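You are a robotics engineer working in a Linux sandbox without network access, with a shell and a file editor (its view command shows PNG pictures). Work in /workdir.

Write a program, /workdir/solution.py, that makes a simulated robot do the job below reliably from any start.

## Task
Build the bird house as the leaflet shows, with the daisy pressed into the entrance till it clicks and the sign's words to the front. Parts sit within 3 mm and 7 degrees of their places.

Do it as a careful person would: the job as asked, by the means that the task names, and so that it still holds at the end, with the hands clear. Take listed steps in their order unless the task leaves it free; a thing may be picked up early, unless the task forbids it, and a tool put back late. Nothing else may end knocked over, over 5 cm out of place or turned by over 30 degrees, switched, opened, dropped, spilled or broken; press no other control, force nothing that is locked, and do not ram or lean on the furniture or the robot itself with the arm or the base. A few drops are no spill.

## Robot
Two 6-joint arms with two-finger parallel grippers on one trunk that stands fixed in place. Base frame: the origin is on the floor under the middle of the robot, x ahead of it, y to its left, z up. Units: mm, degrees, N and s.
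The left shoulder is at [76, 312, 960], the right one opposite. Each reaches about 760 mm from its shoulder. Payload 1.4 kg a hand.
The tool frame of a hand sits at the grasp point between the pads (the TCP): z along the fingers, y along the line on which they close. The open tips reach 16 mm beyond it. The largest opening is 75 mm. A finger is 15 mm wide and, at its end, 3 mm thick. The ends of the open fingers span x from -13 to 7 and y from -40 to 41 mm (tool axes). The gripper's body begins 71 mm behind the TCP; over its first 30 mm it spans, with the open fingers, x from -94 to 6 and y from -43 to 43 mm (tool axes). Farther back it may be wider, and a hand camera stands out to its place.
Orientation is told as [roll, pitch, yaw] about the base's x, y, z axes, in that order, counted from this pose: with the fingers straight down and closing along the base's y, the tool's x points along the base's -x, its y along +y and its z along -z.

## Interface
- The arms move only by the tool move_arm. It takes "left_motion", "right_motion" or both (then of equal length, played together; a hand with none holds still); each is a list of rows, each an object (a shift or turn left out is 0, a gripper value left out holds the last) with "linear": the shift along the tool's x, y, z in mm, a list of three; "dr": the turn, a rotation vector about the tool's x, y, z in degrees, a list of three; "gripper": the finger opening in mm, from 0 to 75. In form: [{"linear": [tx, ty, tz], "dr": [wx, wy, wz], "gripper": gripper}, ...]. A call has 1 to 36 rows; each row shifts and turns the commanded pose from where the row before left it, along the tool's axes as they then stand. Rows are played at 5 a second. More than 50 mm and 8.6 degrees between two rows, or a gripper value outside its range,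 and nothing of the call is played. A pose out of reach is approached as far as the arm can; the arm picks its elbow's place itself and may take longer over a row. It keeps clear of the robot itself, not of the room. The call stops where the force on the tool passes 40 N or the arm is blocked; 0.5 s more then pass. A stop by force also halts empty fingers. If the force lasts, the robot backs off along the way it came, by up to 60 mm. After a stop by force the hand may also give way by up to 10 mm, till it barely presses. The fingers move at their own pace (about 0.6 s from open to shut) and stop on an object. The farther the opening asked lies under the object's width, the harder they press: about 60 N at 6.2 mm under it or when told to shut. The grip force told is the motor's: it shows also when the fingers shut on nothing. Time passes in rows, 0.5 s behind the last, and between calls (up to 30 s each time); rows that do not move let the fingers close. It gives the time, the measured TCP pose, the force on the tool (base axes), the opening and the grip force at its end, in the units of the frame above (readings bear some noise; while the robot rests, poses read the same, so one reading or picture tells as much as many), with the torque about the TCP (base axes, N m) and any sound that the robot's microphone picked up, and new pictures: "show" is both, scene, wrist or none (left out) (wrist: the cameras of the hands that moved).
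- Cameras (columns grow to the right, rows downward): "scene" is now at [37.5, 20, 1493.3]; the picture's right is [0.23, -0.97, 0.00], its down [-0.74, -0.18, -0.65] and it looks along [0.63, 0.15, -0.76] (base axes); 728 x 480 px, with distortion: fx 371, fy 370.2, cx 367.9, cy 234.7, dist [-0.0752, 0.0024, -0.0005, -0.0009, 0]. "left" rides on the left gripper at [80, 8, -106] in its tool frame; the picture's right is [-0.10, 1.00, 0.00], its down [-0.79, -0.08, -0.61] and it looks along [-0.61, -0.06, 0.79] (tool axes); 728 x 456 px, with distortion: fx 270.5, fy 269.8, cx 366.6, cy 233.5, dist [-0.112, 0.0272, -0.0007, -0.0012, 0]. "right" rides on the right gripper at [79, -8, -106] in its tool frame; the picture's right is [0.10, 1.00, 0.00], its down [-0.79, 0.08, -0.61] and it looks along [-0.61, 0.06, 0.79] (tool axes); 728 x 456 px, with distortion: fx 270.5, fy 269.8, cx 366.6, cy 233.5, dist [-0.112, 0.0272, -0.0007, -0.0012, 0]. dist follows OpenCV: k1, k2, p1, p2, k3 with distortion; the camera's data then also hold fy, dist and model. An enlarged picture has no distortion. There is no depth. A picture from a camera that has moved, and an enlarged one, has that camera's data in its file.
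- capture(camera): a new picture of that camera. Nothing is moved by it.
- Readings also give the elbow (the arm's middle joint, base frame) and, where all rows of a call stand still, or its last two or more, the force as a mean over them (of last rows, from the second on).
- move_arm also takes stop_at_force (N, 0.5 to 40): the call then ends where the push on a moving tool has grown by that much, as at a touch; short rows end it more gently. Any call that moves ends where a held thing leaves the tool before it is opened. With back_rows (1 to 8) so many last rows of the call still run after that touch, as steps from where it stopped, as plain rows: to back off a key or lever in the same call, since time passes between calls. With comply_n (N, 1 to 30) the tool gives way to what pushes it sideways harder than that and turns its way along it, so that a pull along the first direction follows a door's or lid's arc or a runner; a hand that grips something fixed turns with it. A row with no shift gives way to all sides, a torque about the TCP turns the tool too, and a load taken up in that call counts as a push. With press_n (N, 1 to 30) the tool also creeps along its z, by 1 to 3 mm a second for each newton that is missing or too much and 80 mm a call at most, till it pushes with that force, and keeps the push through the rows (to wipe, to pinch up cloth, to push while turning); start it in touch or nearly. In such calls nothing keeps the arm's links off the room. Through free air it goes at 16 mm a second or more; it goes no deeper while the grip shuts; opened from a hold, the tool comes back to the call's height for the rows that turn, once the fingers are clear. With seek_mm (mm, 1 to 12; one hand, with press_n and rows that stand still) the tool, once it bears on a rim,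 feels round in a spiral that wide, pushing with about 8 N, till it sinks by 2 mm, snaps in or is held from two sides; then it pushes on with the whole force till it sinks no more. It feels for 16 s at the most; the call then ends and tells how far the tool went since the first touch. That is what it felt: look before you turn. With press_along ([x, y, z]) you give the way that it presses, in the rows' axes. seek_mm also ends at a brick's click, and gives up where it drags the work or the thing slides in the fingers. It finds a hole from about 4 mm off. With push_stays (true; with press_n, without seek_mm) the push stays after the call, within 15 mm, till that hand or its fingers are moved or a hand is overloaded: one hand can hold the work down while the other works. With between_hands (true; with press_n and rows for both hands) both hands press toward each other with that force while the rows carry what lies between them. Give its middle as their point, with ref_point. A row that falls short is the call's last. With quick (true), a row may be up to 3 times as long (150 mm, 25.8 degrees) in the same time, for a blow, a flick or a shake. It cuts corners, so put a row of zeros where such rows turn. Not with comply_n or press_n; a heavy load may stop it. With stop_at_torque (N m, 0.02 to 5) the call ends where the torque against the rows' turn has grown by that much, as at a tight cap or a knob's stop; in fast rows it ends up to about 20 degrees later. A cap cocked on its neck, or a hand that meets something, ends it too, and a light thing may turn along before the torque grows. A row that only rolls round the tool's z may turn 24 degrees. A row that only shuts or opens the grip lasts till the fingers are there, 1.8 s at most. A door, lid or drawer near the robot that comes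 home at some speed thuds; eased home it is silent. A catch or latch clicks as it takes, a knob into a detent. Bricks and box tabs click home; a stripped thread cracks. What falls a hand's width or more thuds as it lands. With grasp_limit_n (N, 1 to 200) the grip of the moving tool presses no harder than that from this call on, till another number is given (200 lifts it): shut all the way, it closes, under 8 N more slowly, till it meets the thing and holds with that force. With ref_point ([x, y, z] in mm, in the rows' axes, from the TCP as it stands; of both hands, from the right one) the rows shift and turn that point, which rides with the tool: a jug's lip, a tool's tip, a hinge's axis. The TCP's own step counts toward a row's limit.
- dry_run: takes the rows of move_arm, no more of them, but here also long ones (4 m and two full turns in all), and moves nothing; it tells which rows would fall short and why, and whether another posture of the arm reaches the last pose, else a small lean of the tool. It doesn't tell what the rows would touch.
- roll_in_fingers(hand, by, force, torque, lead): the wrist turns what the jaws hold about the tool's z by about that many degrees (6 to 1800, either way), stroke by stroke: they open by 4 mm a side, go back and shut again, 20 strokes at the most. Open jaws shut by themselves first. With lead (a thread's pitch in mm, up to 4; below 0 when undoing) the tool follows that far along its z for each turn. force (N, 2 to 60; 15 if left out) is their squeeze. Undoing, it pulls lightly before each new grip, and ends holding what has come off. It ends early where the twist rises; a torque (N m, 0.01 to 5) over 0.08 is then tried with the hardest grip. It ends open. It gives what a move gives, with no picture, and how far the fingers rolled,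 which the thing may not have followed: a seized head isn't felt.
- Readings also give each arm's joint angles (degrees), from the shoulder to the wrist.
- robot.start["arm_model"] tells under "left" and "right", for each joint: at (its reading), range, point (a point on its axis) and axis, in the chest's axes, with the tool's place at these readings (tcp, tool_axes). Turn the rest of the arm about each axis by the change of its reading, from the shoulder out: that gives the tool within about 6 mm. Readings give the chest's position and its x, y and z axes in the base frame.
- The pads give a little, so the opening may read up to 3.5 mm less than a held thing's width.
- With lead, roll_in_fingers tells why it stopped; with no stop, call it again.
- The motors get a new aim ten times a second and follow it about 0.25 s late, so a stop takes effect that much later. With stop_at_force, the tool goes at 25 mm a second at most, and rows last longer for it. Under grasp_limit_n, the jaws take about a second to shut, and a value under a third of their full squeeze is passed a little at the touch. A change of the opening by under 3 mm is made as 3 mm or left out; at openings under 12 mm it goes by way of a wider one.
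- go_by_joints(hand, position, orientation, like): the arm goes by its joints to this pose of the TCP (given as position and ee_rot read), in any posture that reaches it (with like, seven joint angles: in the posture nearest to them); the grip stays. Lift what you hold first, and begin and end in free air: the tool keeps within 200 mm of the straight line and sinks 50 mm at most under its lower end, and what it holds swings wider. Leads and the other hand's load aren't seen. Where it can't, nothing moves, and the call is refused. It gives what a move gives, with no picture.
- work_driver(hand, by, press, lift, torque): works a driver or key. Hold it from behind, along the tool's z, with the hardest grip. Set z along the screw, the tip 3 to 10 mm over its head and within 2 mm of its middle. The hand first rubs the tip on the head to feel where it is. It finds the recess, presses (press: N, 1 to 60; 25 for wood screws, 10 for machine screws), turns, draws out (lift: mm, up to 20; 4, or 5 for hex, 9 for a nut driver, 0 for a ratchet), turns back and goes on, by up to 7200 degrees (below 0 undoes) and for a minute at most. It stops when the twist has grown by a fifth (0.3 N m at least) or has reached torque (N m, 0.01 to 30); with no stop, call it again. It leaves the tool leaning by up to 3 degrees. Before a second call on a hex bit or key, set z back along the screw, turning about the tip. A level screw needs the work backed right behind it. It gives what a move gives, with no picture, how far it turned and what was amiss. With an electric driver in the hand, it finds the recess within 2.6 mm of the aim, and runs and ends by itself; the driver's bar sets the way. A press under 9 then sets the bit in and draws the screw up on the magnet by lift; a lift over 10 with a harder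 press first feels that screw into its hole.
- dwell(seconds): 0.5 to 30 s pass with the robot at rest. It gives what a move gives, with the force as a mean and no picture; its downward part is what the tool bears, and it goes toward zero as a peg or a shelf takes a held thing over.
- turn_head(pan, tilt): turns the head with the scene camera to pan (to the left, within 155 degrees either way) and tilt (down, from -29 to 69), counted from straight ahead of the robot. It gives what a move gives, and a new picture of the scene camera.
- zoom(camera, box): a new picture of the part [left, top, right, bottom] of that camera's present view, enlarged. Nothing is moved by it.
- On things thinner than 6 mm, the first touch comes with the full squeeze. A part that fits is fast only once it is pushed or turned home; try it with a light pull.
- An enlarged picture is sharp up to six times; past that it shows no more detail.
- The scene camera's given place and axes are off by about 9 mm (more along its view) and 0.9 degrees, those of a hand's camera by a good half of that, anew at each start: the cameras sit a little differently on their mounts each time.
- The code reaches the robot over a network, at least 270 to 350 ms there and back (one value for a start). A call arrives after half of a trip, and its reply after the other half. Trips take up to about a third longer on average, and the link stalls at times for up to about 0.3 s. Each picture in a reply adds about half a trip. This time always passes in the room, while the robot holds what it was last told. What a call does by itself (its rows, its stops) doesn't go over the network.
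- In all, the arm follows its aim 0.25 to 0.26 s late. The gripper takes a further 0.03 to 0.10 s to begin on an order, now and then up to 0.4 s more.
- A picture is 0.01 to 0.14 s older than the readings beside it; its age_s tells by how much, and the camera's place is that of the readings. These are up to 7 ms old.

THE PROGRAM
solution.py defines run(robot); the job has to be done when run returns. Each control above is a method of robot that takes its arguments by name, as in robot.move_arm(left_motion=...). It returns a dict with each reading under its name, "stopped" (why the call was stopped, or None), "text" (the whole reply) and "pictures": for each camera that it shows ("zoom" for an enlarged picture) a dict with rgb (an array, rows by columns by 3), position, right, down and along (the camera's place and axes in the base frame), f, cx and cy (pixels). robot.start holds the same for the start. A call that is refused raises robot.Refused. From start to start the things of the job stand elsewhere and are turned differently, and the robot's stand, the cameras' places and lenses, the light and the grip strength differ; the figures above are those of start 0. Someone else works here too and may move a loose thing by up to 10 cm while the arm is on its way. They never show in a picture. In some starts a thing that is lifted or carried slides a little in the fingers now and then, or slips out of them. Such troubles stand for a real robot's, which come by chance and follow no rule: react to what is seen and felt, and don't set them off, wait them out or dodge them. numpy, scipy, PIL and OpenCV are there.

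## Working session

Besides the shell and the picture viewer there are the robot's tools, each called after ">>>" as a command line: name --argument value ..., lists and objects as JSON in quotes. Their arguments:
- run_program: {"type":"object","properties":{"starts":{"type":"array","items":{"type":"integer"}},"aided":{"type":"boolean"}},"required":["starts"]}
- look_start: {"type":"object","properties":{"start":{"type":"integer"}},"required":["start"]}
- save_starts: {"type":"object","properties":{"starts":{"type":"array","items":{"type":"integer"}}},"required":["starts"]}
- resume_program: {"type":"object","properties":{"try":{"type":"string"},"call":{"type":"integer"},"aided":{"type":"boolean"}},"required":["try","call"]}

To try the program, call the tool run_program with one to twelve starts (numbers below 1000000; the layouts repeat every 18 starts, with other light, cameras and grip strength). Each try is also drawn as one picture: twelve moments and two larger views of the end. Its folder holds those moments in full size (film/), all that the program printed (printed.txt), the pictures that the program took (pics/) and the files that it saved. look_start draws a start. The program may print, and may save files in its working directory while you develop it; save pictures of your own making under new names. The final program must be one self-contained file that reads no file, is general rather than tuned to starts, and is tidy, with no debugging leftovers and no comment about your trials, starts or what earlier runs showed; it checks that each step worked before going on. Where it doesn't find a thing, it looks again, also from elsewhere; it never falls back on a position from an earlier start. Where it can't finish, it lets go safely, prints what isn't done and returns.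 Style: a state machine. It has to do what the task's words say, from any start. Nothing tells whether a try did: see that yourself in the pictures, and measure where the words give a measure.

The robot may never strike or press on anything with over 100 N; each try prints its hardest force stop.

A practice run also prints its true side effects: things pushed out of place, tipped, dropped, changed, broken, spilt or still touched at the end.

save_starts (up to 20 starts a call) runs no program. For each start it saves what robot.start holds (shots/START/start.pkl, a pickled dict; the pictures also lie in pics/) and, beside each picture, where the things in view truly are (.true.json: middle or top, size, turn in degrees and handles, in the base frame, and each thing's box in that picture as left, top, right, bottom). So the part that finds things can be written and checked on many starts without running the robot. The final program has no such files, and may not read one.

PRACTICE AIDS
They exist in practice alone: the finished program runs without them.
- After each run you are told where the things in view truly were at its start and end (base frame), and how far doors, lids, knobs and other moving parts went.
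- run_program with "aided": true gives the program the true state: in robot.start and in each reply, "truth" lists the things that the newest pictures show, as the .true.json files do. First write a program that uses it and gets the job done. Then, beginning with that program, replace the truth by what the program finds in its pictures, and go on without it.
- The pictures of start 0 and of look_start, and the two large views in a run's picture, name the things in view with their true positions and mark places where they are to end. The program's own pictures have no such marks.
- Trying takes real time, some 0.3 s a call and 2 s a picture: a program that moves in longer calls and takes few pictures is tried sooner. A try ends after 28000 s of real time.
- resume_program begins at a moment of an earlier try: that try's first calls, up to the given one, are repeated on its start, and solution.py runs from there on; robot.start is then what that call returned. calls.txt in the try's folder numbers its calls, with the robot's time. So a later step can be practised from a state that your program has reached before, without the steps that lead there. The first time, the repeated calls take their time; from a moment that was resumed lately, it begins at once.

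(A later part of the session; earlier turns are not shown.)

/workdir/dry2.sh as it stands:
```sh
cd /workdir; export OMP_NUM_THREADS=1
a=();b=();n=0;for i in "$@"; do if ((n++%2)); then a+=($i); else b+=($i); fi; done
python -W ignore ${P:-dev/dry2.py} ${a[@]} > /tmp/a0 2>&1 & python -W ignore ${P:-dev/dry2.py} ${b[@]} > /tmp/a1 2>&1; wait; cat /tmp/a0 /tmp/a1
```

```bash
cd /workdir && (bash dry2.sh $(seq 18 53) > /tmp/dry2_a.txt 2>&1 &) ; cat src/e_plan.py src/h_job.py
```

```text
# ---------------------------------------------------------------- planning clear moves

def finger_balls():
    """Small balls (x, y, z, radius) over both faces of the finger that closes from +y."""
    rows = []
    for z in (16, 12, 7, 1, -6, -14, -23, -33, -45, -57):
        back = np.interp(z, (-55, -33, 16), (-88, -52, -6))
        thick = np.interp(z, (-60, -46, -12, 16), (24, 22, 7.7, 2.5))
        margin = np.interp(z, (-50, 16), (3, 1))
        for x in np.linspace(back, 6, 3 + int((6 - back) / 14)):
            rows += [(x, 0, z, 1), (x, thick, z, margin)]
    return np.array(rows)


FINGER_BALLS = finger_balls()
TABLE = hull(block(2000, 2400, 700, TABLE_TOP, 800)), np.eye(4)
STAND = hull(block(*2 * STAND_CORNER[:2], 600, STAND_CORNER[2]))
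# The leaflet on its stand, the nail lamp and the plants, from the middle between the two boards.
CUSHION = np.sign(oval(2, 2, corners=16)) * np.abs(oval(2, 2, corners=16)) ** 0.5
SCENERY = hull(Prism([(190, TABLE_TOP), (420, TABLE_TOP), (300, 1040)], -220, 230, UPRIGHT),
               Prism(CUSHION * (93, 106) + (146, -578), TABLE_TOP, 795),
               Prism(CUSHION * (83, 90) + (148, -578), 795, 843),
               block(400, 900, TABLE_TOP, 1050, 540, -700))


def hand_balls(opening):
    finger = FINGER_BALLS + (0, opening / 2, 0, 0)
    return np.concatenate([finger, finger * (1, -1, 1, 1), BODY_BALLS])


def arm_balls(arm, joints, balls):
    """The hand's balls and those of the forearm, for rows of joint readings."""
    return with_forearm(balls, *arm.forward(np.reshape(joints, (-1, 6)))[:2])


class Room:
    """What stands in the way: shapes at their poses, and the balls of the other arm."""

    FAR = 36.0

    def __init__(self, things, balls=None):
        self.solids, self.balls = [(solid, inv(pose)) for shape, pose in things for solid in shape.solids], balls

    def gap(self, balls):
        """For each row of balls the least distance to anything."""
        flat = balls.reshape(-1, 4)
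        gap = np.full(len(flat), self.FAR)
        reach = flat[:, 3:] + self.FAR
        for solid, back in self.solids:
            p = apply(solid.back @ back, flat[:, :3])
            near = (p + reach > (*solid.outline.min(0), solid.low)) & (p - reach < (*solid.outline.max(0), solid.high))
            near = np.flatnonzero(near.all(1))
            if len(near):
                gap[near] = np.minimum(gap[near], solid.depth(apply(back, flat[near, :3])) - flat[near, 3])
        if self.balls is not None:
            for ball in self.balls:
                gap = np.minimum(gap, norm(flat[:, :3] - ball[:3]) - flat[:, 3] - ball[3])
        return gap.reshape(balls.shape[:-1]).min(-1)


def route(arm, goal, room, balls, margin=14.0):
    """True poses that lead the hand clear to the goal, by way of raised postures where needed; or None."""
    (end,), (slack,) = arm.solve([goal])
    ends = np.array([arm.joints, end])
    end_gaps, end_places = room.gap(arm_balls(arm, ends, balls)), arm.forward(ends)[0][:, :3, 3]
    if slack < margin / 6 or end_gaps[1] < -4:
        return None
    legs, least_slack = {}, min(arm.chain.room(ends).min(), 2) - 1

    def leg(a, b):
        if (a, b) not in legs:
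            steps = int(np.abs(np.subtract(a, b) * (3, 3, 2, 1.5, 1.5, 1)).max() / 7) + 2
            joints = np.linspace(a, b, steps)
            away = norm(arm.forward(joints)[0][:, None, :3, 3] - end_places)
            needed = np.minimum(margin, (end_gaps - 1.5 + 0.15 * away).min(1))
            free = arm.chain.room(joints).min() > least_slack
            legs[a, b] = joints[1:] if free and (room.gap(arm_balls(arm, joints, balls)) >= needed).all() else None
        return legs[a, b]

    def climbs(joints):
        """Chains of postures that lead up from one, straight at first or not, each with its cost."""
        (lifted,), (room_left,) = arm.solve(shift(0, 0, 50) @ arm.forward(joints[None])[0])
        for cost, chain in [(0, [joints]), (12, [joints, lifted])][:1 + (room_left > 2)]:
            yield cost, list(map(tuple, chain))
            for lift, fold in itertools.product((4, 9, 15, 24, 35), (0, 18)):
                yield cost + lift + fold, list(map(tuple, chain + [arm.chain.raised(chain[-1], lift, fold)]))

    for _, stations in sorted((a + b, up + down[::-1]) for (a, up), (b, down) in itertools.product(*map(climbs, ends))):
        pairs = list(zip(stations, stations[1:]))
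        if all(leg(*pair) is not None for pair in sorted(pairs, key=lambda pair: norm(np.subtract(*pair)))):
            return [pose for pair in pairs for pose in arm.forward(leg(*pair))[0]][:-1] + [goal]
    return None


Way = collections.namedtuple("Way", "cost part back")
Plan = collections.namedtuple("Plan", "cost arm grasp pick place goal")
PICK_PLAY, PLACE_PLAY, RISE, HOVER = 14, 8, 35, 18


def opening_for(grasp, play):
    return min(75, grasp.width + play)


def backs(hand, length=45.0):
    """The shifts by which an open hand may leave a part: along its fingers, more upward, or straight up."""
    return [unit(up * Z - hand[:3, 2]) * length for up in (0, 1.5, 50)]


def shows_mouth(arm, kind, grasp):
    """Whether the hand's camera sees the mouth of a part that is held so, and what is beyond it."""
    return arm.sees(grasp.hand, kind.mouth).all() and arm.sees(grasp.hand, kind.mouth - 20 * Z).any()


@functools.cache
def usable_grasps(arm, kind, rough=False):
    """The grasps at which the open hand is clear of the part itself; but for the rough ones, those to put it in by."""
    own = Room([(kind.solid, np.eye(4))])
    chosen = kind.grasps + kind.rough if rough else [g for g in kind.grasps if shows_mouth(arm, kind, g)]
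    return [g for g in chosen if own.gap(placed(hand_balls(opening_for(g, PICK_PLAY)), g.hand))[0] > 0]


def screened(arm, kind, grasp, part, room):
    """Whether things hide the mouth of a part at this pose from the camera of the hand that holds it."""
    eye = (part @ grasp.hand @ arm.mount)[:3, 3]
    lines = [np.linspace((*point, 4), (*eye, 4), 24)[2:] for point in apply(part, kind.mouth)]
    return (room.gap(np.array(lines)) < 0).all()


def ways(arm, kind, chosen, pose, out, room, play, twins=None, sink=0):
    """For each chosen grasp that works with the part at this pose, its best Way.

    The shift out frees the part. With sink, the part is to be put in that deep there.
    """
    options = [(grasp, pose @ twin) for grasp in chosen for twin in twins or kind.twins
               if (pose @ twin @ grasp.hand)[2, 2] < 0.4]
    if not options:
        return {}
    hands = np.array([shift(0, 0, 2 * grasp.low) @ part @ shift(0, 0, grasp.shortfall(sink)) @ grasp.hand
                      for grasp, part in options])
    joints, slack = arm.solve(hands)
    clear = (slack > 3) & (room.gap(arm_balls(arm, joints, BODY_BALLS)) > 0.5)
    options, hands = list(itertools.compress(options, clear)), hands[clear]
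    if not options:
        return {}
    stations = np.array([[hand] + [shift(out * share) @ part @ grasp.hand for share in (0.5, 1)]
                         + [shift(back * share) @ hand for back in backs(hand) for share in (0.3, 0.6, 1)]
                         for (grasp, part), hand in zip(options, hands)])
    joints, slack = arm.solve(stations.reshape(-1, 4, 4))
    found = {}
    for (grasp, part), hand, joints, slack in zip(options, hands, joints.reshape(-1, 12, 6), slack.reshape(-1, 12)):
        if slack[:3].min() < 3:
            continue
        balls = arm_balls(arm, joints, hand_balls(opening_for(grasp, play)))
        gap = room.gap(balls)
        gap[3:][Room([(kind.solid, part)]).gap(balls[3:]) <= 0] = 0
        blind = 3 if sink and screened(arm, kind, grasp, part @ shift(0, 0, sink + 4), room) else 0
        for n, back in enumerate(backs(hand)):
            used = [0, 1, 2, 3 + 3 * n, 4 + 3 * n, 5 + 3 * n]
            if slack[used].min() > 3 and gap[used].min() > 0.5:
                cost = blind + 8 / slack[used].min() + 4 / (1 + gap[used].min()) + 0.3 * abs(n - (grasp.width > 66))
                if grasp not in found or cost < found[grasp].cost:
                    found[grasp] = Way(cost, part, back)
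    return found


def pick_ways(arm, part, chosen, room):
    """The ways in which the arm can take a part; of a part that it holds, the one in which it has it."""
    if part.held:
        return {arm.present_grasp(): Way(0, None, None)} if arm.part is part else {}
    return ways(arm, part.kind, chosen, part.pose, part.out, room, PICK_PLAY)


def place_ways(arm, kind, chosen, goal, room, play=PLACE_PLAY):
    chosen = [grasp for grasp in chosen if not goal.sink or shows_mouth(arm, kind, grasp)]
    return ways(arm, kind, chosen, goal.pose, goal.out, room, play, sink=goal.sink)


def best_plan(arm, picks, places, goal):
    return min((Plan(grasp.cost + picks[grasp].cost + places[grasp].cost + goal.cost, arm, grasp, picks[grasp],
                     places[grasp], goal) for grasp in picks if grasp in places), key=cost_of, default=None)


def cost_of(option):
    return np.inf if option is None else option.cost


def direct_plan(arms, part, goal, room):
    """The best way to take a part to its goal with one grasp; or None."""
    best = None
    for arm in arms:
        usable = usable_grasps(arm, part.kind)
        for first in range(0, 1 if part.held else len(usable), 16):
            if cost_of(best) < usable[first].cost + goal.cost + 1:
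                break
            picks = pick_ways(arm, part, usable[first:first + 16], room)
            best = min(best, best_plan(arm, picks, place_ways(arm, part.kind, picks, goal, room), goal), key=cost_of)
    return best


def detour_plan(arms, part, goal, stops, room):
    """The first leg of a way to the goal on which the part is put down and taken anew, once or twice; or None."""
    def at(place, play):
        return {arm: place_ways(arm, part.kind, usable_grasps(arm, part.kind), place, room, play) for arm in arms}

    def leg(picks, places, end):
        return min((best_plan(arm, picks[arm], places[arm], end) for arm in arms), key=cost_of)

    picks = {arm: pick_ways(arm, part, usable_grasps(arm, part.kind, True), room) for arm in arms}
    at_goal = at(goal, PLACE_PLAY)
    if not any(picks.values()) or not any(at_goal.values()):
        return None
    at_stops = [at(stop, PICK_PLAY) for stop in stops]
    firsts = [leg(picks, {arm: place_ways(arm, part.kind, picks[arm], stop, room) for arm in arms}, stop)
              for stop in stops]
    onward = [cost_of(leg(found, at_goal, goal)) for found in at_stops]
    totals = np.add(list(map(cost_of, firsts)), onward)
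    if not np.isfinite(totals).any():
        totals = np.array([first.cost + min([cost_of(leg(found, other, stop)) + cost for stop, other, cost
                                             in zip(stops, at_stops, onward) if cost < np.inf], default=np.inf)
                           if first else np.inf for first, found in zip(firsts, at_stops)])
    return firsts[totals.argmin()]._replace(cost=totals.min()) if np.isfinite(totals).any() else None


# ---------------------------------------------------------------- the job

PATIENCE = 24  # surveys and setbacks in a row that bring the house no further
GRACE = 6  # so many more serve to put a held part away


class Job:
    """The state machine: each state is a method that gives the next one."""

    def __init__(self, robot):
        self.link = Link(robot)
        self.scene = Scene(self.link)
        self.hands = [Hand(self.link, name, self.scene) for name in ("left", "right")]
        for hand, other in zip(self.hands, self.hands[::-1]):
            hand.other = other
        self.unready = list(self.hands)
        self.part = self.plan = self.steadying = self.righting = self.base = None
        self.fruitless, self.fewest_open, self.leeway, self.roof_lifts = 0, len(STEPS), 1.0, 0

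    def run(self, state):
        while state:
            try:
                state = state()
            except Trouble as trouble:
                print(f"Setback: {trouble}.")
                self.fruitless += 1
                state = self.recover if self.fruitless < PATIENCE + GRACE else self.give_up

    @property
    def holder(self):
        return next((hand for hand in self.hands if hand.part), None)

    def survey(self):
        self.fruitless, self.plan = self.fruitless + 1, None
        if self.fruitless > PATIENCE + (GRACE if self.holder else 0):
            return self.give_up
        for hand in self.hands:
            hand.park()
        self.scene.survey()
        return self.take_bearings if self.unready else self.choose

    def take_bearings(self):
        self.unready[0].take_bearings()
        self.unready.pop(0).park()
        self.scene.origin = np.mean([hand.errors[12:15] for hand in self.hands], 0)
        return self.take_bearings if self.unready else self.survey

    def choose(self):
        """Picks the next step of the leaflet, the part for it and the way to get it there."""
        scene, steps = self.scene, self.scene.open_steps()
        if len(steps) < self.fewest_open:
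            self.fruitless, self.fewest_open = 0, len(steps)
        self.righting = None if self.holder or self.fruitless > PATIENCE / 2 else self.plan_righting()
        if self.righting:
            return self.set_right
        if not steps:
            return self.finish
        kind, held = STEPS[steps[0]].kind, self.holder and [self.holder.part]
        if held and (held[0].kind is not kind or self.holder.setbacks > 2 or self.fruitless > PATIENCE):
            return self.stow
        can_shove = scene.astray() > 1 and not held and len(steps) < len(STEPS)
        if can_shove and steps[0] <= 4 and scene.astray() > self.leeway:
            return self.turn_plate
        goal = scene.slot(steps[0])
        if len(steps) == len(STEPS):
            goal = min(map(scene.slot, (2, 3)), key=lambda place: norm(place.pose[:3, 3] - self.hands[0].shoulder))
        parts = held or sorted((part for part in scene.standing() if part.kind is kind and part.step is None),
                               key=lambda part: norm(part.pose[:3, 3] - scene.bases["plate"][:3, 3]))
        if not parts:
            return self.lift_roof if self.plan_lift() else self.search
        for planner in (self.plan_direct, self.plan_by_socket, self.plan_by_rest):
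            for self.part in parts:
                self.plan = planner(self.part, goal)
                if self.plan:
                    return self.steady if held else self.pick
            if can_shove:
                return self.turn_plate
        if held:
            return self.stow
        if self.plan_lift():
            return self.lift_roof
        raise Trouble(f"the {kind.name} cannot be brought to its place")

    def plan_lift(self):
        """Plans to take up the loose roof if it may hide a part or be in a hand's way. Gives the plan; or None."""
        scene, roof = self.scene, self.scene.parts[ROOF_STEP]
        if (roof.pose is None or scene.open_steps()[0] >= ROOF_STEP or self.roof_lifts > 2
                or ROOF.distance(roof.pose, scene.busy_spots()).min() > 120):
            return None
        here = Place(scene, "right", inv(scene.bases["right"]) @ roof.pose, 0)
        self.part, self.plan = roof, self.plan_direct(roof, here)
        return self.plan

    def lift_roof(self):
        """The survey then shows what was under the roof, so that it can be stowed clear of that."""
        self.roof_lifts += 1
        self.plan.arm.take(self.part, self.plan)
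        return self.survey

    def search(self):
        """Looks with the hands' cameras for parts that the head's camera does not show."""
        for hand in self.hands:
            hand.look_around()
            hand.park()
        return self.survey

    def stow(self):
        """Gets rid of a held part that cannot go to its place now."""
        hand = self.holder
        self.part, room = hand.part, hand.room()
        stops = self.scene.rests(self.part) + (self.scene.holders(self.part.kind) if hand.setbacks < 5 else [])
        self.plan = min((direct_plan([hand], self.part, stop, room) for stop in stops), key=cost_of, default=None)
        if self.plan and hand.setbacks < 7:
            return self.carry
        hand.put_down()
        return self.survey

    def plan_direct(self, part, goal):
        hands = sorted(self.hands, key=lambda hand: norm(hand.shoulder - part.pose[:3, 3]))
        if part.kind is not A_DAISY:
            return direct_plan(hands, part, goal, hands[0].room(part))
        gable = self.scene.built(goal.guides[0])
        for hand in hands:
            helper = hand.other
            found = ways(helper, gable.kind, STEADYING, self.scene.pose_of(gable), Z, helper.room(gable), PICK_PLAY)
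            for grasp in sorted(found, key=lambda grasp: grasp.cost + found[grasp].cost)[:3]:
                balls = arm_balls(helper, helper.solve([found[grasp].part @ grasp.hand])[0], hand_balls(12))[0]
                if plan := direct_plan([hand], part, goal, Room(self.scene.obstacles(part), balls)):
                    self.steadying = gable, grasp, found[grasp]
                    return plan
        return None

    def plan_by_socket(self, part, goal):
        return detour_plan(self.hands, part, goal, self.scene.sockets(part, goal), self.hands[0].room(part))

    def plan_by_rest(self, part, goal):
        stops = self.scene.sockets(part, goal) + self.scene.rests(part)
        return detour_plan(self.hands, part, goal, stops, self.hands[0].room(part))

    def plan_righting(self):
        """A hand, and how it can set right a built-in part that is askew; or None."""
        for part, motion in self.scene.askew(min(1.4 + 0.25 * self.fruitless, TOLERANCE)):
            pose = self.scene.pose_of(part)
            options = [(grasp.cost + way.cost, hand, part, grasp, way, motion) for hand in self.hands for grasp, way
                       in ways(hand, part.kind, RIGHTING[part.kind], pose, Z, hand.room(part), PICK_PLAY).items()]
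            if options:
                return min(options, key=lambda option: option[0])[1:]
        return None

    def set_right(self):
        hand, *how = self.righting
        hand.set_right(*how)
        return self.survey

    @property
    def two_handed(self):
        return self.part.kind is A_DAISY and self.plan.goal.step is not None

    def turn_plate(self):
        scene = self.scene
        if scene.astray() < 4:
            self.leeway += 0.4
        strokes = [(stroke, hand, handle) for handle in map(scene.built, range(8)) if handle
                   for hand in self.hands if (stroke := hand.stroke(handle, scene.way_home()))]
        if not strokes:
            raise Trouble("the plate cannot be turned")
        stroke, hand, handle = min(strokes, key=lambda option: option[0][0])
        hand.shove(handle, *stroke[1:])
        return self.survey

    def pick(self):
        self.plan.arm.take(self.part, self.plan)
        return self.steady

    def steady(self):
        """The other hand takes hold of the gable into which the daisy is pressed."""
        if self.two_handed:
            self.plan.arm.other.grasp(*self.steadying)
        return self.carry

    def carry(self):
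        self.base = self.plan.arm.carry(self.plan)
        return self.insert

    def insert(self):
        hand = self.plan.arm
        if not self.plan.goal.sink:
            hand.lay_down(self.plan, self.base)
        elif self.two_handed:
            hand.press_home(hand.enter(self.plan, self.base))
            return self.release_both
        else:
            hand.push_home(hand.enter(self.plan, self.base), self.plan.goal.sink)
        return self.release

    def release(self):
        self.plan.arm.let_go(self.plan.grasp, self.plan.place)
        return self.check

    def release_both(self):
        """The click has told that the daisy is fast in the gable."""
        hand, goal = self.plan.arm, self.plan.goal
        hand.part, self.part.held, self.part.step, self.part.seat = None, False, goal.step, goal.slot
        hand.let_go(self.plan.grasp, self.plan.place)
        hand.other.let_go(*self.steadying[1:], PICK_PLAY)
        return self.survey

    def check(self):
        """Looks, from a second place if need be, whether the part sits as it should."""
        hand, part, goal = self.plan.arm, self.part, self.plan.goal
        seat = hand.sight_seat(part, self.plan)
        if seat is None or not seated(part.kind, goal.slot, seat):
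            hand.step_back()
            seat = hand.sight_seat(part, self.plan)
        if seat is None:
            raise Trouble(f"the {part.kind.name} is not to be seen in its place")
        self.scene.settle(part, goal, seat)
        if part.step != goal.step:
            raise Trouble(f"the {part.kind.name} does not sit right")
        return self.survey

    def recover(self):
        if self.holder:
            self.holder.setbacks += 1
            self.holder.taken_by.cost += 1.0
        elif self.plan:
            self.plan.grasp.cost += 1.5
        for hand in sorted(self.hands, key=lambda hand: not hand.part):
            hand.back_off()
        return self.survey

    def finish(self):
        undone = [STEPS[step].kind.name for step in self.scene.open_steps()]
        undone += [f"setting the {part.kind.name} straight" for part, _ in self.scene.askew(TOLERANCE)]
        print(f"Not done: {', '.join(undone)}." if undone else "The bird house is built.")

    def give_up(self):
        for hand in self.hands:
            for action in (hand.back_off, hand.park, *[hand.put_down, hand.park] * bool(hand.part)):
                try:
                    action()
                except Trouble as trouble:
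                    print(f"While letting go: {trouble}.")
        return self.finish


def run(robot):
    job = Job(robot)
    job.run(job.survey)
```

```bash
cd /workdir && cat src/g_hand.py
```

```text
# ---------------------------------------------------------------- what a hand can do

# Where the attempts to enter a place aim, in shares of the slack.
ASIDES = np.array([(0, 0)] * 6 + [(0, 1), (0, -1), (1, 0), (-1, 0), (0, 0)] * 3)
# The ways of the aim onto a rim, round on it and into the place.
TOUCHING, SINKING = np.outer((1.5, 0.2, -1.2, -2.6), Z), np.outer((-4, -5.5), Z)
RUBBING = np.array([apply(turn(Z * 45 * k), (r, 0, -2.8)) for k, r in enumerate([*np.linspace(1.5, 3.5, 16), 2, 0])])
LONGEST_LEAD = 108  # of the aim over the hand; with more the arm counts as blocked
# Where a hand takes its bearings from: its swing, tilt and height.
PLATE_LOOKS = [(0, 12, 185), (-35, 8, 160), (35, 18, 150), (0, 35, 170), (-15, 15, 200), (20, 25, 190)]
BOARD_LOOKS = [(-70, 10, 190), (70, 10, 190), (-45, 15, 200), (45, 15, 200)]


class Hand(Arm):
    """An arm at work.

    While it holds a part, hold is that part's pose in the tool's frame. While it works close to things, refuge is a
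    pose in free air that it can go straight back to, and idle is the lag that it has when it touches nothing.
    """

    def __init__(self, link, name, scene):
        super().__init__(link, name)
        self.scene, self.other = scene, None
        self.part = self.hold = self.first_hold = self.taken_by = self.held_gap = self.refuge = None
        self.idle, self.setbacks = np.eye(4), 0
        self.parking = self.chain.solve(tool_pose((195, 525 * self.side, 1020), 55 * self.side, 5))[0]

    @property
    def parked(self):
        return self.forward(self.parking)[0][0]

    def present_grasp(self):
        return Grasp(inv(self.hold), self.taken_by.width)

    def balls(self, opening=None):
        balls = hand_balls(max(self.gap, opening or 0))
        return np.concatenate([balls, placed(self.part.kind.balls, self.hold)[0]]) if self.part else balls

    def room(self, *but):
        other = self.other
        near = norm(other.pose[:3, 3] - other.parked[:3, 3]) > 60
        return Room(self.scene.obstacles(*but), arm_balls(other, other.joints, other.balls())[0] if near else None)

    def way_to(self, *goals, opening=None, margin=14.0):
        """Poses through free air to the first of the goals that the hand can reach; or None."""
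        room, balls = self.room(), self.balls(opening)
        return next(filter(None, (route(self, goal, room, balls, margin) for goal in goals)), None)

    def travel(self, *goals, opening=None):
        poses = self.way_to(*goals, opening=opening) or self.way_to(*goals, opening=opening, margin=7.0)
        if poses is None:
            raise Trouble(f"the {self.name} arm finds no clear way")
        self.fly(*poses, opening=opening)

    def fly(self, *poses, **options):
        self.refuge = None
        done = self.go(*poses, **options)
        if norm(self.lag[:3, 3]) > 7 or norm(rotvec(self.lag)) > 2:
            self.aim = self.read
        self.idle = self.lag
        self.check_grip()
        if not done:
            raise Trouble(f"the {self.name} arm was stopped on its way")

    def park(self):
        if norm(self.pose[:3, 3] - self.parked[:3, 3]) > 40:
            if self.scene.bases:
                self.travel(self.parked)
            else:
                self.fly(self.parked)

    def ease(self):
        """Takes all push off the hand."""
        self.play([between(self.aim, self.read @ self.idle, share) for share in (0.25, 0.5, 0.75, 1)])

    def back_off(self):
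        """Gets out into free air, with the part that the hand still holds."""
        if self.refuge is not None:
            self.ease()
            if not self.part and self.held_gap and self.gap < self.held_gap + 3:
                self.grip(min(75, self.gap + 10))
            self.fly(self.refuge, speed=8, lag=self.idle)
        if self.scene.bases and self.way_to(self.parked, margin=7.0) is None:
            self.fly(*self.forward(self.chain.raised(self.joints, 6, 2)[None])[0], speed=10, stop_at_force=15)

    def view(self, points=None, margin=12):
        """A picture of the hand's camera, placed in the base frame and enlarged to hold the points."""
        pose = self.pose
        view = self.picture(None if points is None else apply(inv(pose), points), margin)
        view.pose = pose @ self.mount
        return view

    def views(self, points):
        """A whole and an enlarged picture; they are taken anew while the arm has not come to rest."""
        for _ in range(4):
            views = [self.view(), self.view(points)]
            if norm(views[0].told - views[1].told) < 0.45:
                break
            self.link.call("dwell", seconds=1)
        return views

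    def in_view(self, *but, plate=None):
        """What may hide things from the hand's camera."""
        held = [(hand.part.kind.shape, hand.pose @ hand.hold) for hand in (self, self.other)
                if hand.part and hand.part not in but]
        return self.cover(self.pose) + self.other.cover(self.other.pose) + held + self.scene.cover(*but, plate=plate)

    def take_bearings(self):
        """Learns the arm's errors from looks at the plate and at the board on its side."""
        good = 0
        for name, looks, enough in (("plate", PLATE_LOOKS, 3), (self.name, BOARD_LOOKS, 5)):
            for look in looks:
                if good < enough:
                    good += self.take_bearing(name, *look, not good)
            if not good:
                raise Trouble(f"the {self.name} hand's camera does not find the plate")

    def take_bearing(self, name, swing, tilt, height, first):
        base = self.scene.bases[name]
        away = base[:3, 3] - self.shoulder
        yaw = np.degrees(np.arctan2(away[1], away[0])) + swing * self.side
        reach = apply(standing(*away, yaw), (-60 - 2 * tilt, 0, 0)) * (1, 1, 0)
        place = self.shoulder * (1, 1, 0) + unit(reach) * min(norm(reach), 420 + 2 * tilt)
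        poses = self.way_to(*[tool_pose(place + Z * (PLATE_TOP + height + up), yaw, tilt) for up in (0, 40, -20)],
                            margin=35 if first else 22)
        if poses is None:
            return False
        self.fly(*poses)
        if first and not self.calibrate():
            return False
        doubt = 1.0 if first else 0.5
        view = self.view(apply(base, BASES[name].points), 45 * doubt)
        seen = locate_widely(view, BASES[name], base, doubt, self.in_view(name))
        if seen.support > 0.6:
            self.learn(base @ inv(seen.pose) @ self.pose, 1 if name == "plate" else 2)
        return seen.support > 0.6

    # ------------------------------------------------------------ seeing things from close by

    def sight_base(self, views, name, pose, cover=()):
        """The pose of a board or the plate, from its own edges or else from what is built on it.

        Gives the supposed pose if next to nothing of it is in view, and None if the views tell against it.
        """
        def fit(shape, *own):
            hiding = [*cover, *self.in_view(*own, plate=pose if name == "plate" else None)]
            near = better(*[locate(views, shape, pose, spread, search, hiding) for search in (short, span)], 0.03)
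            if near.support > 0.65 or near.shown < 12:
                return near
            guesses = [shift(-2 * Z) @ pose, shift(2 * Z) @ pose, locate_widely(views[0], shape, pose, 0.7, hiding)[0]]
            return better(near, locate(views, shape, guesses, spread, span, hiding), 0.06)

        spread = (5, 5, 3, 0.7, 0.7, 2)
        short, span = across(views[0], pose, 3, 0.5, 1, 0.5), across(views[0], pose, 12, 1, 4, 1)
        seen = fit(BASES[name], name)
        built = [part for part in self.scene.standing() if part.step is not None]
        if name == "plate" and built and (seen.support < 0.7 or seen.shown < 25):
            house = fit(self.scene.house(), *built)
            seen = house if house.shown > 12 and (house.support > 0.5 or seen.shown < 12) else seen
        return pose if seen.shown < 12 else seen.pose if seen.support > 0.5 else None

    def take_note(self, name, base):
        """Learns from a base that has been sighted about where it is known to be. Gives its pose thereafter."""
        known, before = self.scene.bases[name], self.pose
        miss = np.abs(offset(known, base)) / ((10, 10, 10, 3, 3, 3) if name == "plate" else (30, 30, 15, 3, 3, 3))
        if base is not known and miss.max() < 1:
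            self.learn(known @ inv(base) @ before, 1.5 if name == "plate" else 3)
            base = self.pose @ inv(before) @ base
        return base

    def find(self, part, pose):
        """The pose of a standing or lying part, or None; what it rests on or beside helps to tell its height."""
        shape, scene = part.kind.shape, self.scene
        name = scene.nearest_base(apply(pose, shape.middle))
        base = self.sight_base([self.view()], name, scene.bases[name])
        anchored = base is not None and base is not scene.bases[name]
        if anchored:
            base = self.take_note(name, base)
            pose = base @ inv(scene.bases[name]) @ pose
        view = self.view(apply(pose, shape.points), 30)
        cover = self.in_view(part, plate=base if name == "plate" else None)
        seen = better(*[locate([view], shape, pose, (reach / 3, reach / 3, 1.2 if anchored else 3, 1, 1, 3),
                               across(view, pose, reach, 0.7, 6, 2), cover)
                        for reach in ((2, 12) if anchored else (10, 20))])
        if seen.support < 0.65:
            guesses = [shift(0, 0, side * (BOARD_TOP - TABLE_TOP)) @ pose for side in (-1, 1)]
            seen = better(seen, locate([view], shape, guesses, (4, 4, 3, 2, 2, 3), across(view, pose, 16, 0.7, 6, 2),
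                                       cover))
        return seen.pose if seen.support > SURE else None

    def sight_held(self, views):
        """Finds where the part sits in the fingers: near where it was taken, unless it has clearly slid down."""
        kind, hand, cover = self.part.kind, self.pose, self.in_view(self.part)
        before, lean, depth = self.first_hold, 4 if kind.rolls else 0.8, 0.7 if self.taken_by.width < 8 else 2.5
        sight = apply(before, kind.mouth).mean(0) - self.mount[:3, 3]
        axes = hand @ turn(Y * np.degrees(np.arctan2(sight[0], sight[2])))
        seen = better(*[locate(order, kind.shape, hand @ before, (1 + reach / 3, 0.7, depth, lean, lean, lean),
                               ((reach, 0.3), (1, 0.25), None, None, None, None), cover, axes)
                        for order, reach in ((views, 1.5), (views[::-1], 6))], 0.04)
        if seen.support < 0.75:
            down = -unit(hand[2, :3] * (1, 0, 1))
            guesses = [hand @ shift(0, 0, 8) @ turn(Y * tilt) @ shift(down * slide - 8 * Z) @ before @ turn(Z * roll)
                       for slide in range(0, 36, 7) for tilt in (-24, -12, 0, 12, 24)
                       for roll in ((-16, -8, 0, 8, 16) if kind is A_DAISY else (0,))]
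            slid = locate(views, kind.shape, guesses, (4, 0.7, 2 * depth, lean, 4, lean),
                          ((5, 0.5), None, None, None, (6, 1.5), None), cover, axes)
            if better(seen, slid) is slid and slid.support * slid.shown > seen.support * seen.shown:
                seen, self.first_hold = slid, inv(hand) @ slid.pose
        if seen.support < SURE:
            raise Trouble(f"the {kind.name} is not to be seen in the fingers")
        self.hold = inv(hand) @ seen.pose
        change = offset(inv(before), inv(self.first_hold))
        if norm(change[:3]) > 7 or norm(change[3:]) > (18 if kind.rolls else 7):
            raise Trouble(f"the {kind.name} has slid in the fingers")

    def sight_place(self, plan, base):
        """Looks at the held part and at its place. Gives the base's pose and the part's goal, as seen from here."""
        kind, scene, place = self.part.kind, self.scene, plan.goal
        mouths = np.r_[apply(self.pose @ self.hold, kind.mouth),
                       apply(base @ place.slot @ shift(0, 0, place.sink), kind.mouth)]
        views = self.views((mouths[:, None] + 22 * np.r_[np.eye(3), -np.eye(3)]).reshape(-1, 3))
        self.sight_held(views)
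        base = self.sight_base(views, place.base, base)
        if base is None:
            raise Trouble("the plate or board is not where it was")
        strays = []
        for guide in map(scene.built, place.guides):
            pose = base @ guide.seat
            seen = locate(views, guide.kind.shape, pose, guide.kind.wobble, None, self.in_view(guide, plate=base), pose)
            if seen.support > 0.5:
                guide.seat = inv(base) @ seen.pose
            slot = STEPS[guide.step].slot
            strays.append(nearest_twin(guide.kind, guide.seat, slot) @ inv(slot))
        goal = place.slot
        if len(strays) == 1:
            goal = strays[0] @ goal
        elif strays:
            ends = apply(goal @ shift(0, 0, place.sink), kind.mouth)
            a, b = (apply(stray, end) for stray, end in zip(strays, ends))
            swing = np.degrees(np.cross(unit(ends[1] - ends[0]), unit(b - a))[2])
            goal = shift((a + b) / 2 - ends.mean(0)) @ about(ends.mean(0), turn(Z * swing)) @ goal
        return base, nearest_twin(kind, base @ goal, plan.place.part)

    def sight_seat(self, part, plan):
        """Looks how a part that has been let go sits. Gives its pose on its base; or None."""
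        place, kind = plan.goal, part.kind
        known = self.scene.bases[place.base]
        views = self.views(apply(plan.place.part, kind.shape.points))
        base = self.sight_base(views, place.base, known, [(kind.shape, plan.place.part)])
        base = known if base is None else base
        pose = base @ inv(known) @ plan.place.part
        seen = locate(views, kind.shape, pose, np.array(kind.wobble) * 2,
                      ((2, 0.5), (2, 0.5), (12, 1), None, None, (9, 3) if kind.rolls else None),
                      self.in_view(part, plate=base if place.base == "plate" else None), pose)
        return inv(base) @ seen.pose if seen.support > SURE else None

    def step_back(self):
        """Moves to where the hand's camera has another view of what is before it."""
        self.travel(*[shift(back) @ self.pose for back in backs(self.pose, 35)[::-1]])

    def look_around(self):
        """Looks for the missing parts from above."""
        for reach, heading in ((300, 0), (420, -30), (460, -55), (440, 0)):
            heading *= self.side
            place = apply(standing(*self.shoulder[:2], 0, heading), (reach, 0, 1030))
            if self.scene.missing() and (poses := self.way_to(tool_pose(place, heading, 15))):
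                self.fly(*poses)
                chart = Chart(self.view())
                for part in self.scene.missing():
                    self.scene.hunt(part, chart, None, lambda shape, pose, _: self.view(apply(pose, shape.points), 30))

    # ------------------------------------------------------------ taking and letting go

    def grasp(self, part, grasp, way):
        """Shuts the fingers on a part."""
        self.travel(shift(way.back) @ way.part @ grasp.hand, opening=opening_for(grasp, PICK_PLAY))
        pose = self.find(part, way.part)
        if pose is None:
            self.step_back()
            pose = self.find(part, way.part)
            if pose is None:
                if part.step is None:
                    part.lose(part.pose)
                raise Trouble(f"the {part.kind.name} is not where it was")
            self.travel(shift(way.back) @ pose @ grasp.hand)
        hand = pose @ grasp.hand
        self.refuge = shift(way.back) @ hand
        self.go(*[shift(way.back * share) @ hand for share in (0.8, 0.55)], speed=12)
        tight = self.gap < grasp.width + 9
        if tight:
            self.settle(shift(way.back * 0.55) @ hand, 0.8)
        self.go(shift(way.back * 0.3) @ hand, hand, speed=8, lag=between(np.eye(4), self.lag, 1.0 if tight else 0.7))
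        if self.settle(hand) > 4 and not grasp.low:
            raise Trouble(f"the fingers are stopped short of the {part.kind.name}")
        self.idle = self.lag
        if grasp.low:
            self.go(shift(0, 0, -4) @ hand, speed=3, lag=self.idle)
        self.grip(0)
        self.hold = self.first_hold = nudge(offset(self.pose, hand) * (1, 0, 1, 0, 1, 0)) @ inv(grasp.hand)
        self.taken_by, self.held_gap, self.setbacks = grasp, self.gap, 0
        if abs(self.gap - grasp.width + 1.6) > 3.2 or self.gap < 1.5:
            raise Trouble(f"the fingers missed the {part.kind.name}")

    def take(self, part, plan):
        self.grasp(part, plan.grasp, plan.pick)
        self.part, part.held, hand = part, True, self.pose
        self.fly(shift(part.out / 2) @ hand, shift(part.out) @ hand, speed=9, lag=self.lag)

    def check_grip(self):
        if self.part and self.gap < max(1.0, self.held_gap - 8):
            part, self.part = self.part, None
            part.lose(self.pose)
            raise Trouble(f"the {part.kind.name} has slipped from the fingers")

    def put_down(self):
        """Lowers the held part onto the nearest bare piece of board or table and lets it go there."""
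        kind, hand, room = self.part.kind, self.pose, self.room()
        lowest = apply(hand @ self.hold, kind.solid.points)[:, 2].min()
        spots = sorted(grid((300, 30), (300, 30), None), key=norm)
        goals = [shift(spot + Z * (self.scene.ground(hand[:3, 3] + spot) + 9 - lowest)) @ hand for spot in spots]
        self.travel(*itertools.compress(goals, room.gap(placed(self.balls(75), goals)) > 8))
        self.go(shift(0, 0, -12) @ self.pose, speed=5, lag=self.idle)
        self.let_go(self.present_grasp(), Way(0, self.pose @ self.hold, Z * 60))

    def let_go(self, grasp, way, play=PLACE_PLAY):
        """Opens the fingers and draws them away from the part, as far as the arm reaches."""
        self.grip(opening_for(grasp, play))
        if self.part:
            self.part.lose(way.part)
            self.part = None
        poses = [shift(way.back * share) @ self.pose for share in (0.3, 0.6, 1)]
        self.fly(*poses[:1 + (self.solve(poses[1:])[1] > 0).sum()], speed=10, lag=self.idle)

    def set_right(self, part, grasp, way, motion):
        """Moves a part that is built in by a little."""
        self.grasp(part, grasp, way)
        goal = shift(Z) @ motion @ self.pose
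        self.go(goal, speed=3, lag=self.idle)
        self.settle(goal, 0.6)
        self.idle = self.lag
        self.let_go(grasp, way)
        part.seat = inv(self.scene.bases["plate"]) @ motion @ self.scene.pose_of(part)

    # ------------------------------------------------------------ putting parts in

    def carry(self, plan):
        """Brings the held part before its place. Gives the base's pose as the hand's camera shows it."""
        place, out = plan.goal, plan.goal.out
        rim = apply(plan.place.part @ shift(0, 0, place.sink - 12), self.part.kind.mouth)
        stands = [shift(out + unit(out) * more) @ plan.place.part @ inv(self.hold) for more in (27, 12, 0)]
        easy = itertools.compress(stands[:2], self.solve(stands[:2])[1] > 7)
        self.travel(*[stand for stand in easy if self.sees(stand, rim).any()], stands[2])
        base = self.take_note(place.base, self.sight_place(plan, self.scene.bases[place.base])[0])
        self.refuge = self.pose
        return base

    def height(self, goal):
        """How far the held part is from its goal, along the way in."""
        return (inv(goal) @ self.pose @ self.hold)[2, 3]

    def lead(self, goal, shifts):
        """Takes the aim, row by row, to where the held part is so shifted from a goal. Gives its height then."""
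        self.play([read @ self.idle for read in self.reads_for([goal @ shift(s) @ inv(self.hold) for s in shifts])])
        self.check_grip()
        return self.height(goal)

    def hover(self, goal, height):
        """Brings the held part to a height over its goal, always from above, so that the arm lags alike.

        Tells whether it hangs free there.
        """
        now, hand = self.height(goal), self.pose
        rise = [shift(goal[:3, 2] * (height + 12 - now)) @ hand] if now < height + 8 else []
        self.go(*rise, goal @ shift(0, 0, height + 10) @ inv(self.hold), speed=9, lag=self.idle)
        now = self.lead(goal, np.outer(np.add(height, (6, 3, 1, 0)), Z))
        self.refuge = shift(goal[:3, 2] * 18) @ self.pose
        if now > height + 1.8 and self.lead(goal, np.outer(np.add(height, (-1.7, -3.4)), Z)) > now - 1.0:
            return False
        self.idle = self.lag
        return True

    def felt(self, goal, sink, touches):
        """Moves a goal to the height at which the held part has touched its rim.

        It moves by turns along the way in and along the line of sight, about which a picture tells least.
        """
        if not touches:
            return goal
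        heights = sorted((inv(goal) @ touch @ self.hold)[2, 3] for touch in touches[-3:])
        excess = heights[len(heights) // 2] - sink
        way = axis = goal[:3, 2]
        if len(touches) % 2 == 0 and abs(excess) < 4.5:
            sight = unit(apply(self.pose @ self.hold, self.part.kind.mouth).mean(0) - (self.pose @ self.mount)[:3, 3])
            way = axis + 20 * (sight @ axis) * sight
        return shift(way * excess / (way @ axis)) @ goal

    def enter(self, plan, base):
        """Tries till the held part has entered its place. Gives its goal."""
        kind, sink, touches = self.part.kind, plan.goal.sink, []
        seen = nearest_twin(kind, base @ plan.goal.slot, plan.place.part)
        for attempt, aside in enumerate(ASIDES):
            if not self.hover(self.felt(seen, sink, touches), sink + (10 if attempt == 0 else 3.5)):
                touches.append(self.pose)
                continue
            base, seen = self.sight_place(plan, base)
            goal = self.felt(seen, sink, touches)
            miss = np.abs(apply(inv(goal) @ self.pose @ self.hold, kind.mouth) - kind.mouth)[:, :2]
            if (miss > kind.slack + 1.3).any() or not 0.5 < self.height(goal) - sink < 7:
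                continue
            aim = goal @ shift(*aside * kind.slack, sink)
            if self.lead(aim, TOUCHING) < -0.6 and self.lead(aim, SINKING) < -3.1:
                return goal
            touches.append(self.pose)
            entered = min(-3.1, self.height(aim) - 1.5)
            if kind not in PANELS and self.lead(aim, np.r_[RUBBING, SINKING]) < entered:
                return goal
        raise Trouble(f"the {kind.name} does not go in")

    def push_home(self, goal, sink):
        """Lowers a part that has entered its place, presses it down if it needs that and takes the push off it."""
        kind, short = self.part.kind, self.present_grasp().shortfall(sink)
        goal, axis, entered, force = goal @ shift(0, 0, short), goal[:3, 2], self.pose, 0
        start = self.height(goal)
        while force <= kind.push and (height := self.height(goal)) > (1.5 if short > 3 else -8):
            stride = np.clip(height + (short <= 3), 3, 6 if height > start - 4 else 12)
            self.go(*[shift(axis * (height - start - stride * share)) @ entered for share in (0.5, 1)], speed=6,
                    lag=self.idle @ self.strain(-axis * force))
            self.check_grip()
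            if height - self.height(goal) < min(stride / 2, 2):
                if self.height(goal) < 5 and force >= kind.push - 4:
                    break
                force += 4
        height = self.height(goal)
        self.go(shift(axis * 2) @ self.pose, speed=6, lag=self.idle)
        if not -7 < height < 0.45 * sink:
            raise Trouble(f"the {kind.name} sticks on its way in")
        if kind in CROWN:
            self.settle(shift(axis * (height - start + 1)) @ entered)
            self.idle = self.lag

    def press_home(self, goal):
        """Presses the held part till it clicks, while the other hand holds the work down and against the push."""
        axis, helper = goal[:3, 2], self.other
        home, rest = self.reads_for([goal @ shift(0, 0, 1) @ inv(self.hold)])[0] @ self.idle, helper.aim

        def press(force, weight=14):
            lead = helper.strain(axis * 0.7 * force - Z * weight)
            aims = {self: home @ self.strain(-axis * force),
                    helper: between(rest, rest @ lead, min(1, LONGEST_LEAD / norm(lead[:3, 3])))}
            before = {hand: hand.read for hand in aims}
            reply = self.link.call("move_arm", **{
                f"{hand.name}_motion": hand.motion([between(hand.aim, aim, k / 4) for k in (1, 2, 3, 4, 4, 4)])
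                for hand, aim in aims.items()})
            for hand in aims:
                hand.aim = (before if reply["stopped"] else aims)[hand]
            return reply

        clicked = False
        for force in range(0, 37, 3):
            reply = press(force)
            clicked = re.search(r"heard:.*(snap|click)", reply["text"])
            if clicked or reply["stopped"] or self.height(goal) < -12:
                break
        for share in (0.7, 0.35, 0):
            if not reply["stopped"]:
                reply = press(force * share, 14 if share else 8)
        helper.ease()
        if not clicked:
            raise Trouble(f"the {self.part.kind.name} does not click")

    def lay_down(self, plan, base):
        """Lowers the held part onto a flat top."""
        for height in (12, -1.5):
            goal = nearest_twin(self.part.kind, base @ plan.goal.slot, plan.place.part)
            self.go(shift(0, 0, height) @ goal @ inv(self.hold), speed=6, lag=self.idle)
            if height > 0:
                self.idle = self.lag
                base, _ = self.sight_place(plan, base)
        self.ease()

    # ------------------------------------------------------------ moving the plate

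    def stroke(self, handle, path):
        """How the hand gets the plate farthest along a path by a built-in part: cost, grasp, way and plate poses."""
        scene, plate = self.scene, path[0]
        usable, best = usable_grasps(self, handle.kind)[:8], None
        fixed = self.room("plate", *[part for part in scene.parts if part.step is not None])
        for twin in handle.kind.twins:
            found = ways(self, handle.kind, usable, scene.pose_of(handle), Z * 5, self.room(handle), PICK_PLAY, [twin])
            for grasp, way in found.items():
                hands = np.array(path) @ inv(plate) @ way.part @ grasp.hand
                joints, slack = self.solve(np.r_[hands, shift(backs(hands[0])[1]) @ hands])
                fine = (slack > 7) & (fixed.gap(arm_balls(self, joints, hand_balls(40))) > 8)
                length = np.argmin(np.r_[fine.reshape(2, -1).all(0), False])
                cost = grasp.cost + way.cost - length
                if length > 1 and (best is None or cost < best[0]):
                    best = cost, grasp, way, path[:length]
        return best

    def shove(self, handle, grasp, way, path):
        """Takes the plate along a path by a built-in part."""
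        self.grasp(handle, grasp, way)
        grip, self.refuge = inv(path[0]) @ self.pose, None
        self.go(*[shift(0, 0, -2) @ plate @ grip for plate in path[1:]], speed=10, lag=self.idle, stop_at_force=20)
        for last in (False, False, False, True):
            guess = self.pose @ inv(grip)
            view = self.view()
            seen = locate([view], PLATE, guess, (6, 6, 2, 1, 1, 6), across(view, guess, 14, 1, 14, 1.5),
                          self.in_view("plate", plate=guess))
            if seen.support < SURE:
                self.ease()
                break
            plate = self.scene.bases["plate"] = standing(*seen.pose[:2, 3], PLATE_TOP, yaw_of(seen.pose))
            further = path[-1] @ inv(plate) @ self.pose
            there = (np.abs(offset(plate, path[-1])) < (4, 4, 9, 9, 9, 2.5)).all()
            if last or there or self.solve([further])[1][0] < 2:
                upright = seen.pose @ inv(path[0]) @ way.part @ grasp.hand
                self.go(upright, speed=6, lag=self.idle)
                self.settle(upright, 1.5)
                self.idle = self.lag
                break
            self.go(further, speed=6, lag=self.lag)
        self.let_go(grasp, way._replace(back=backs(self.pose)[1]))
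```

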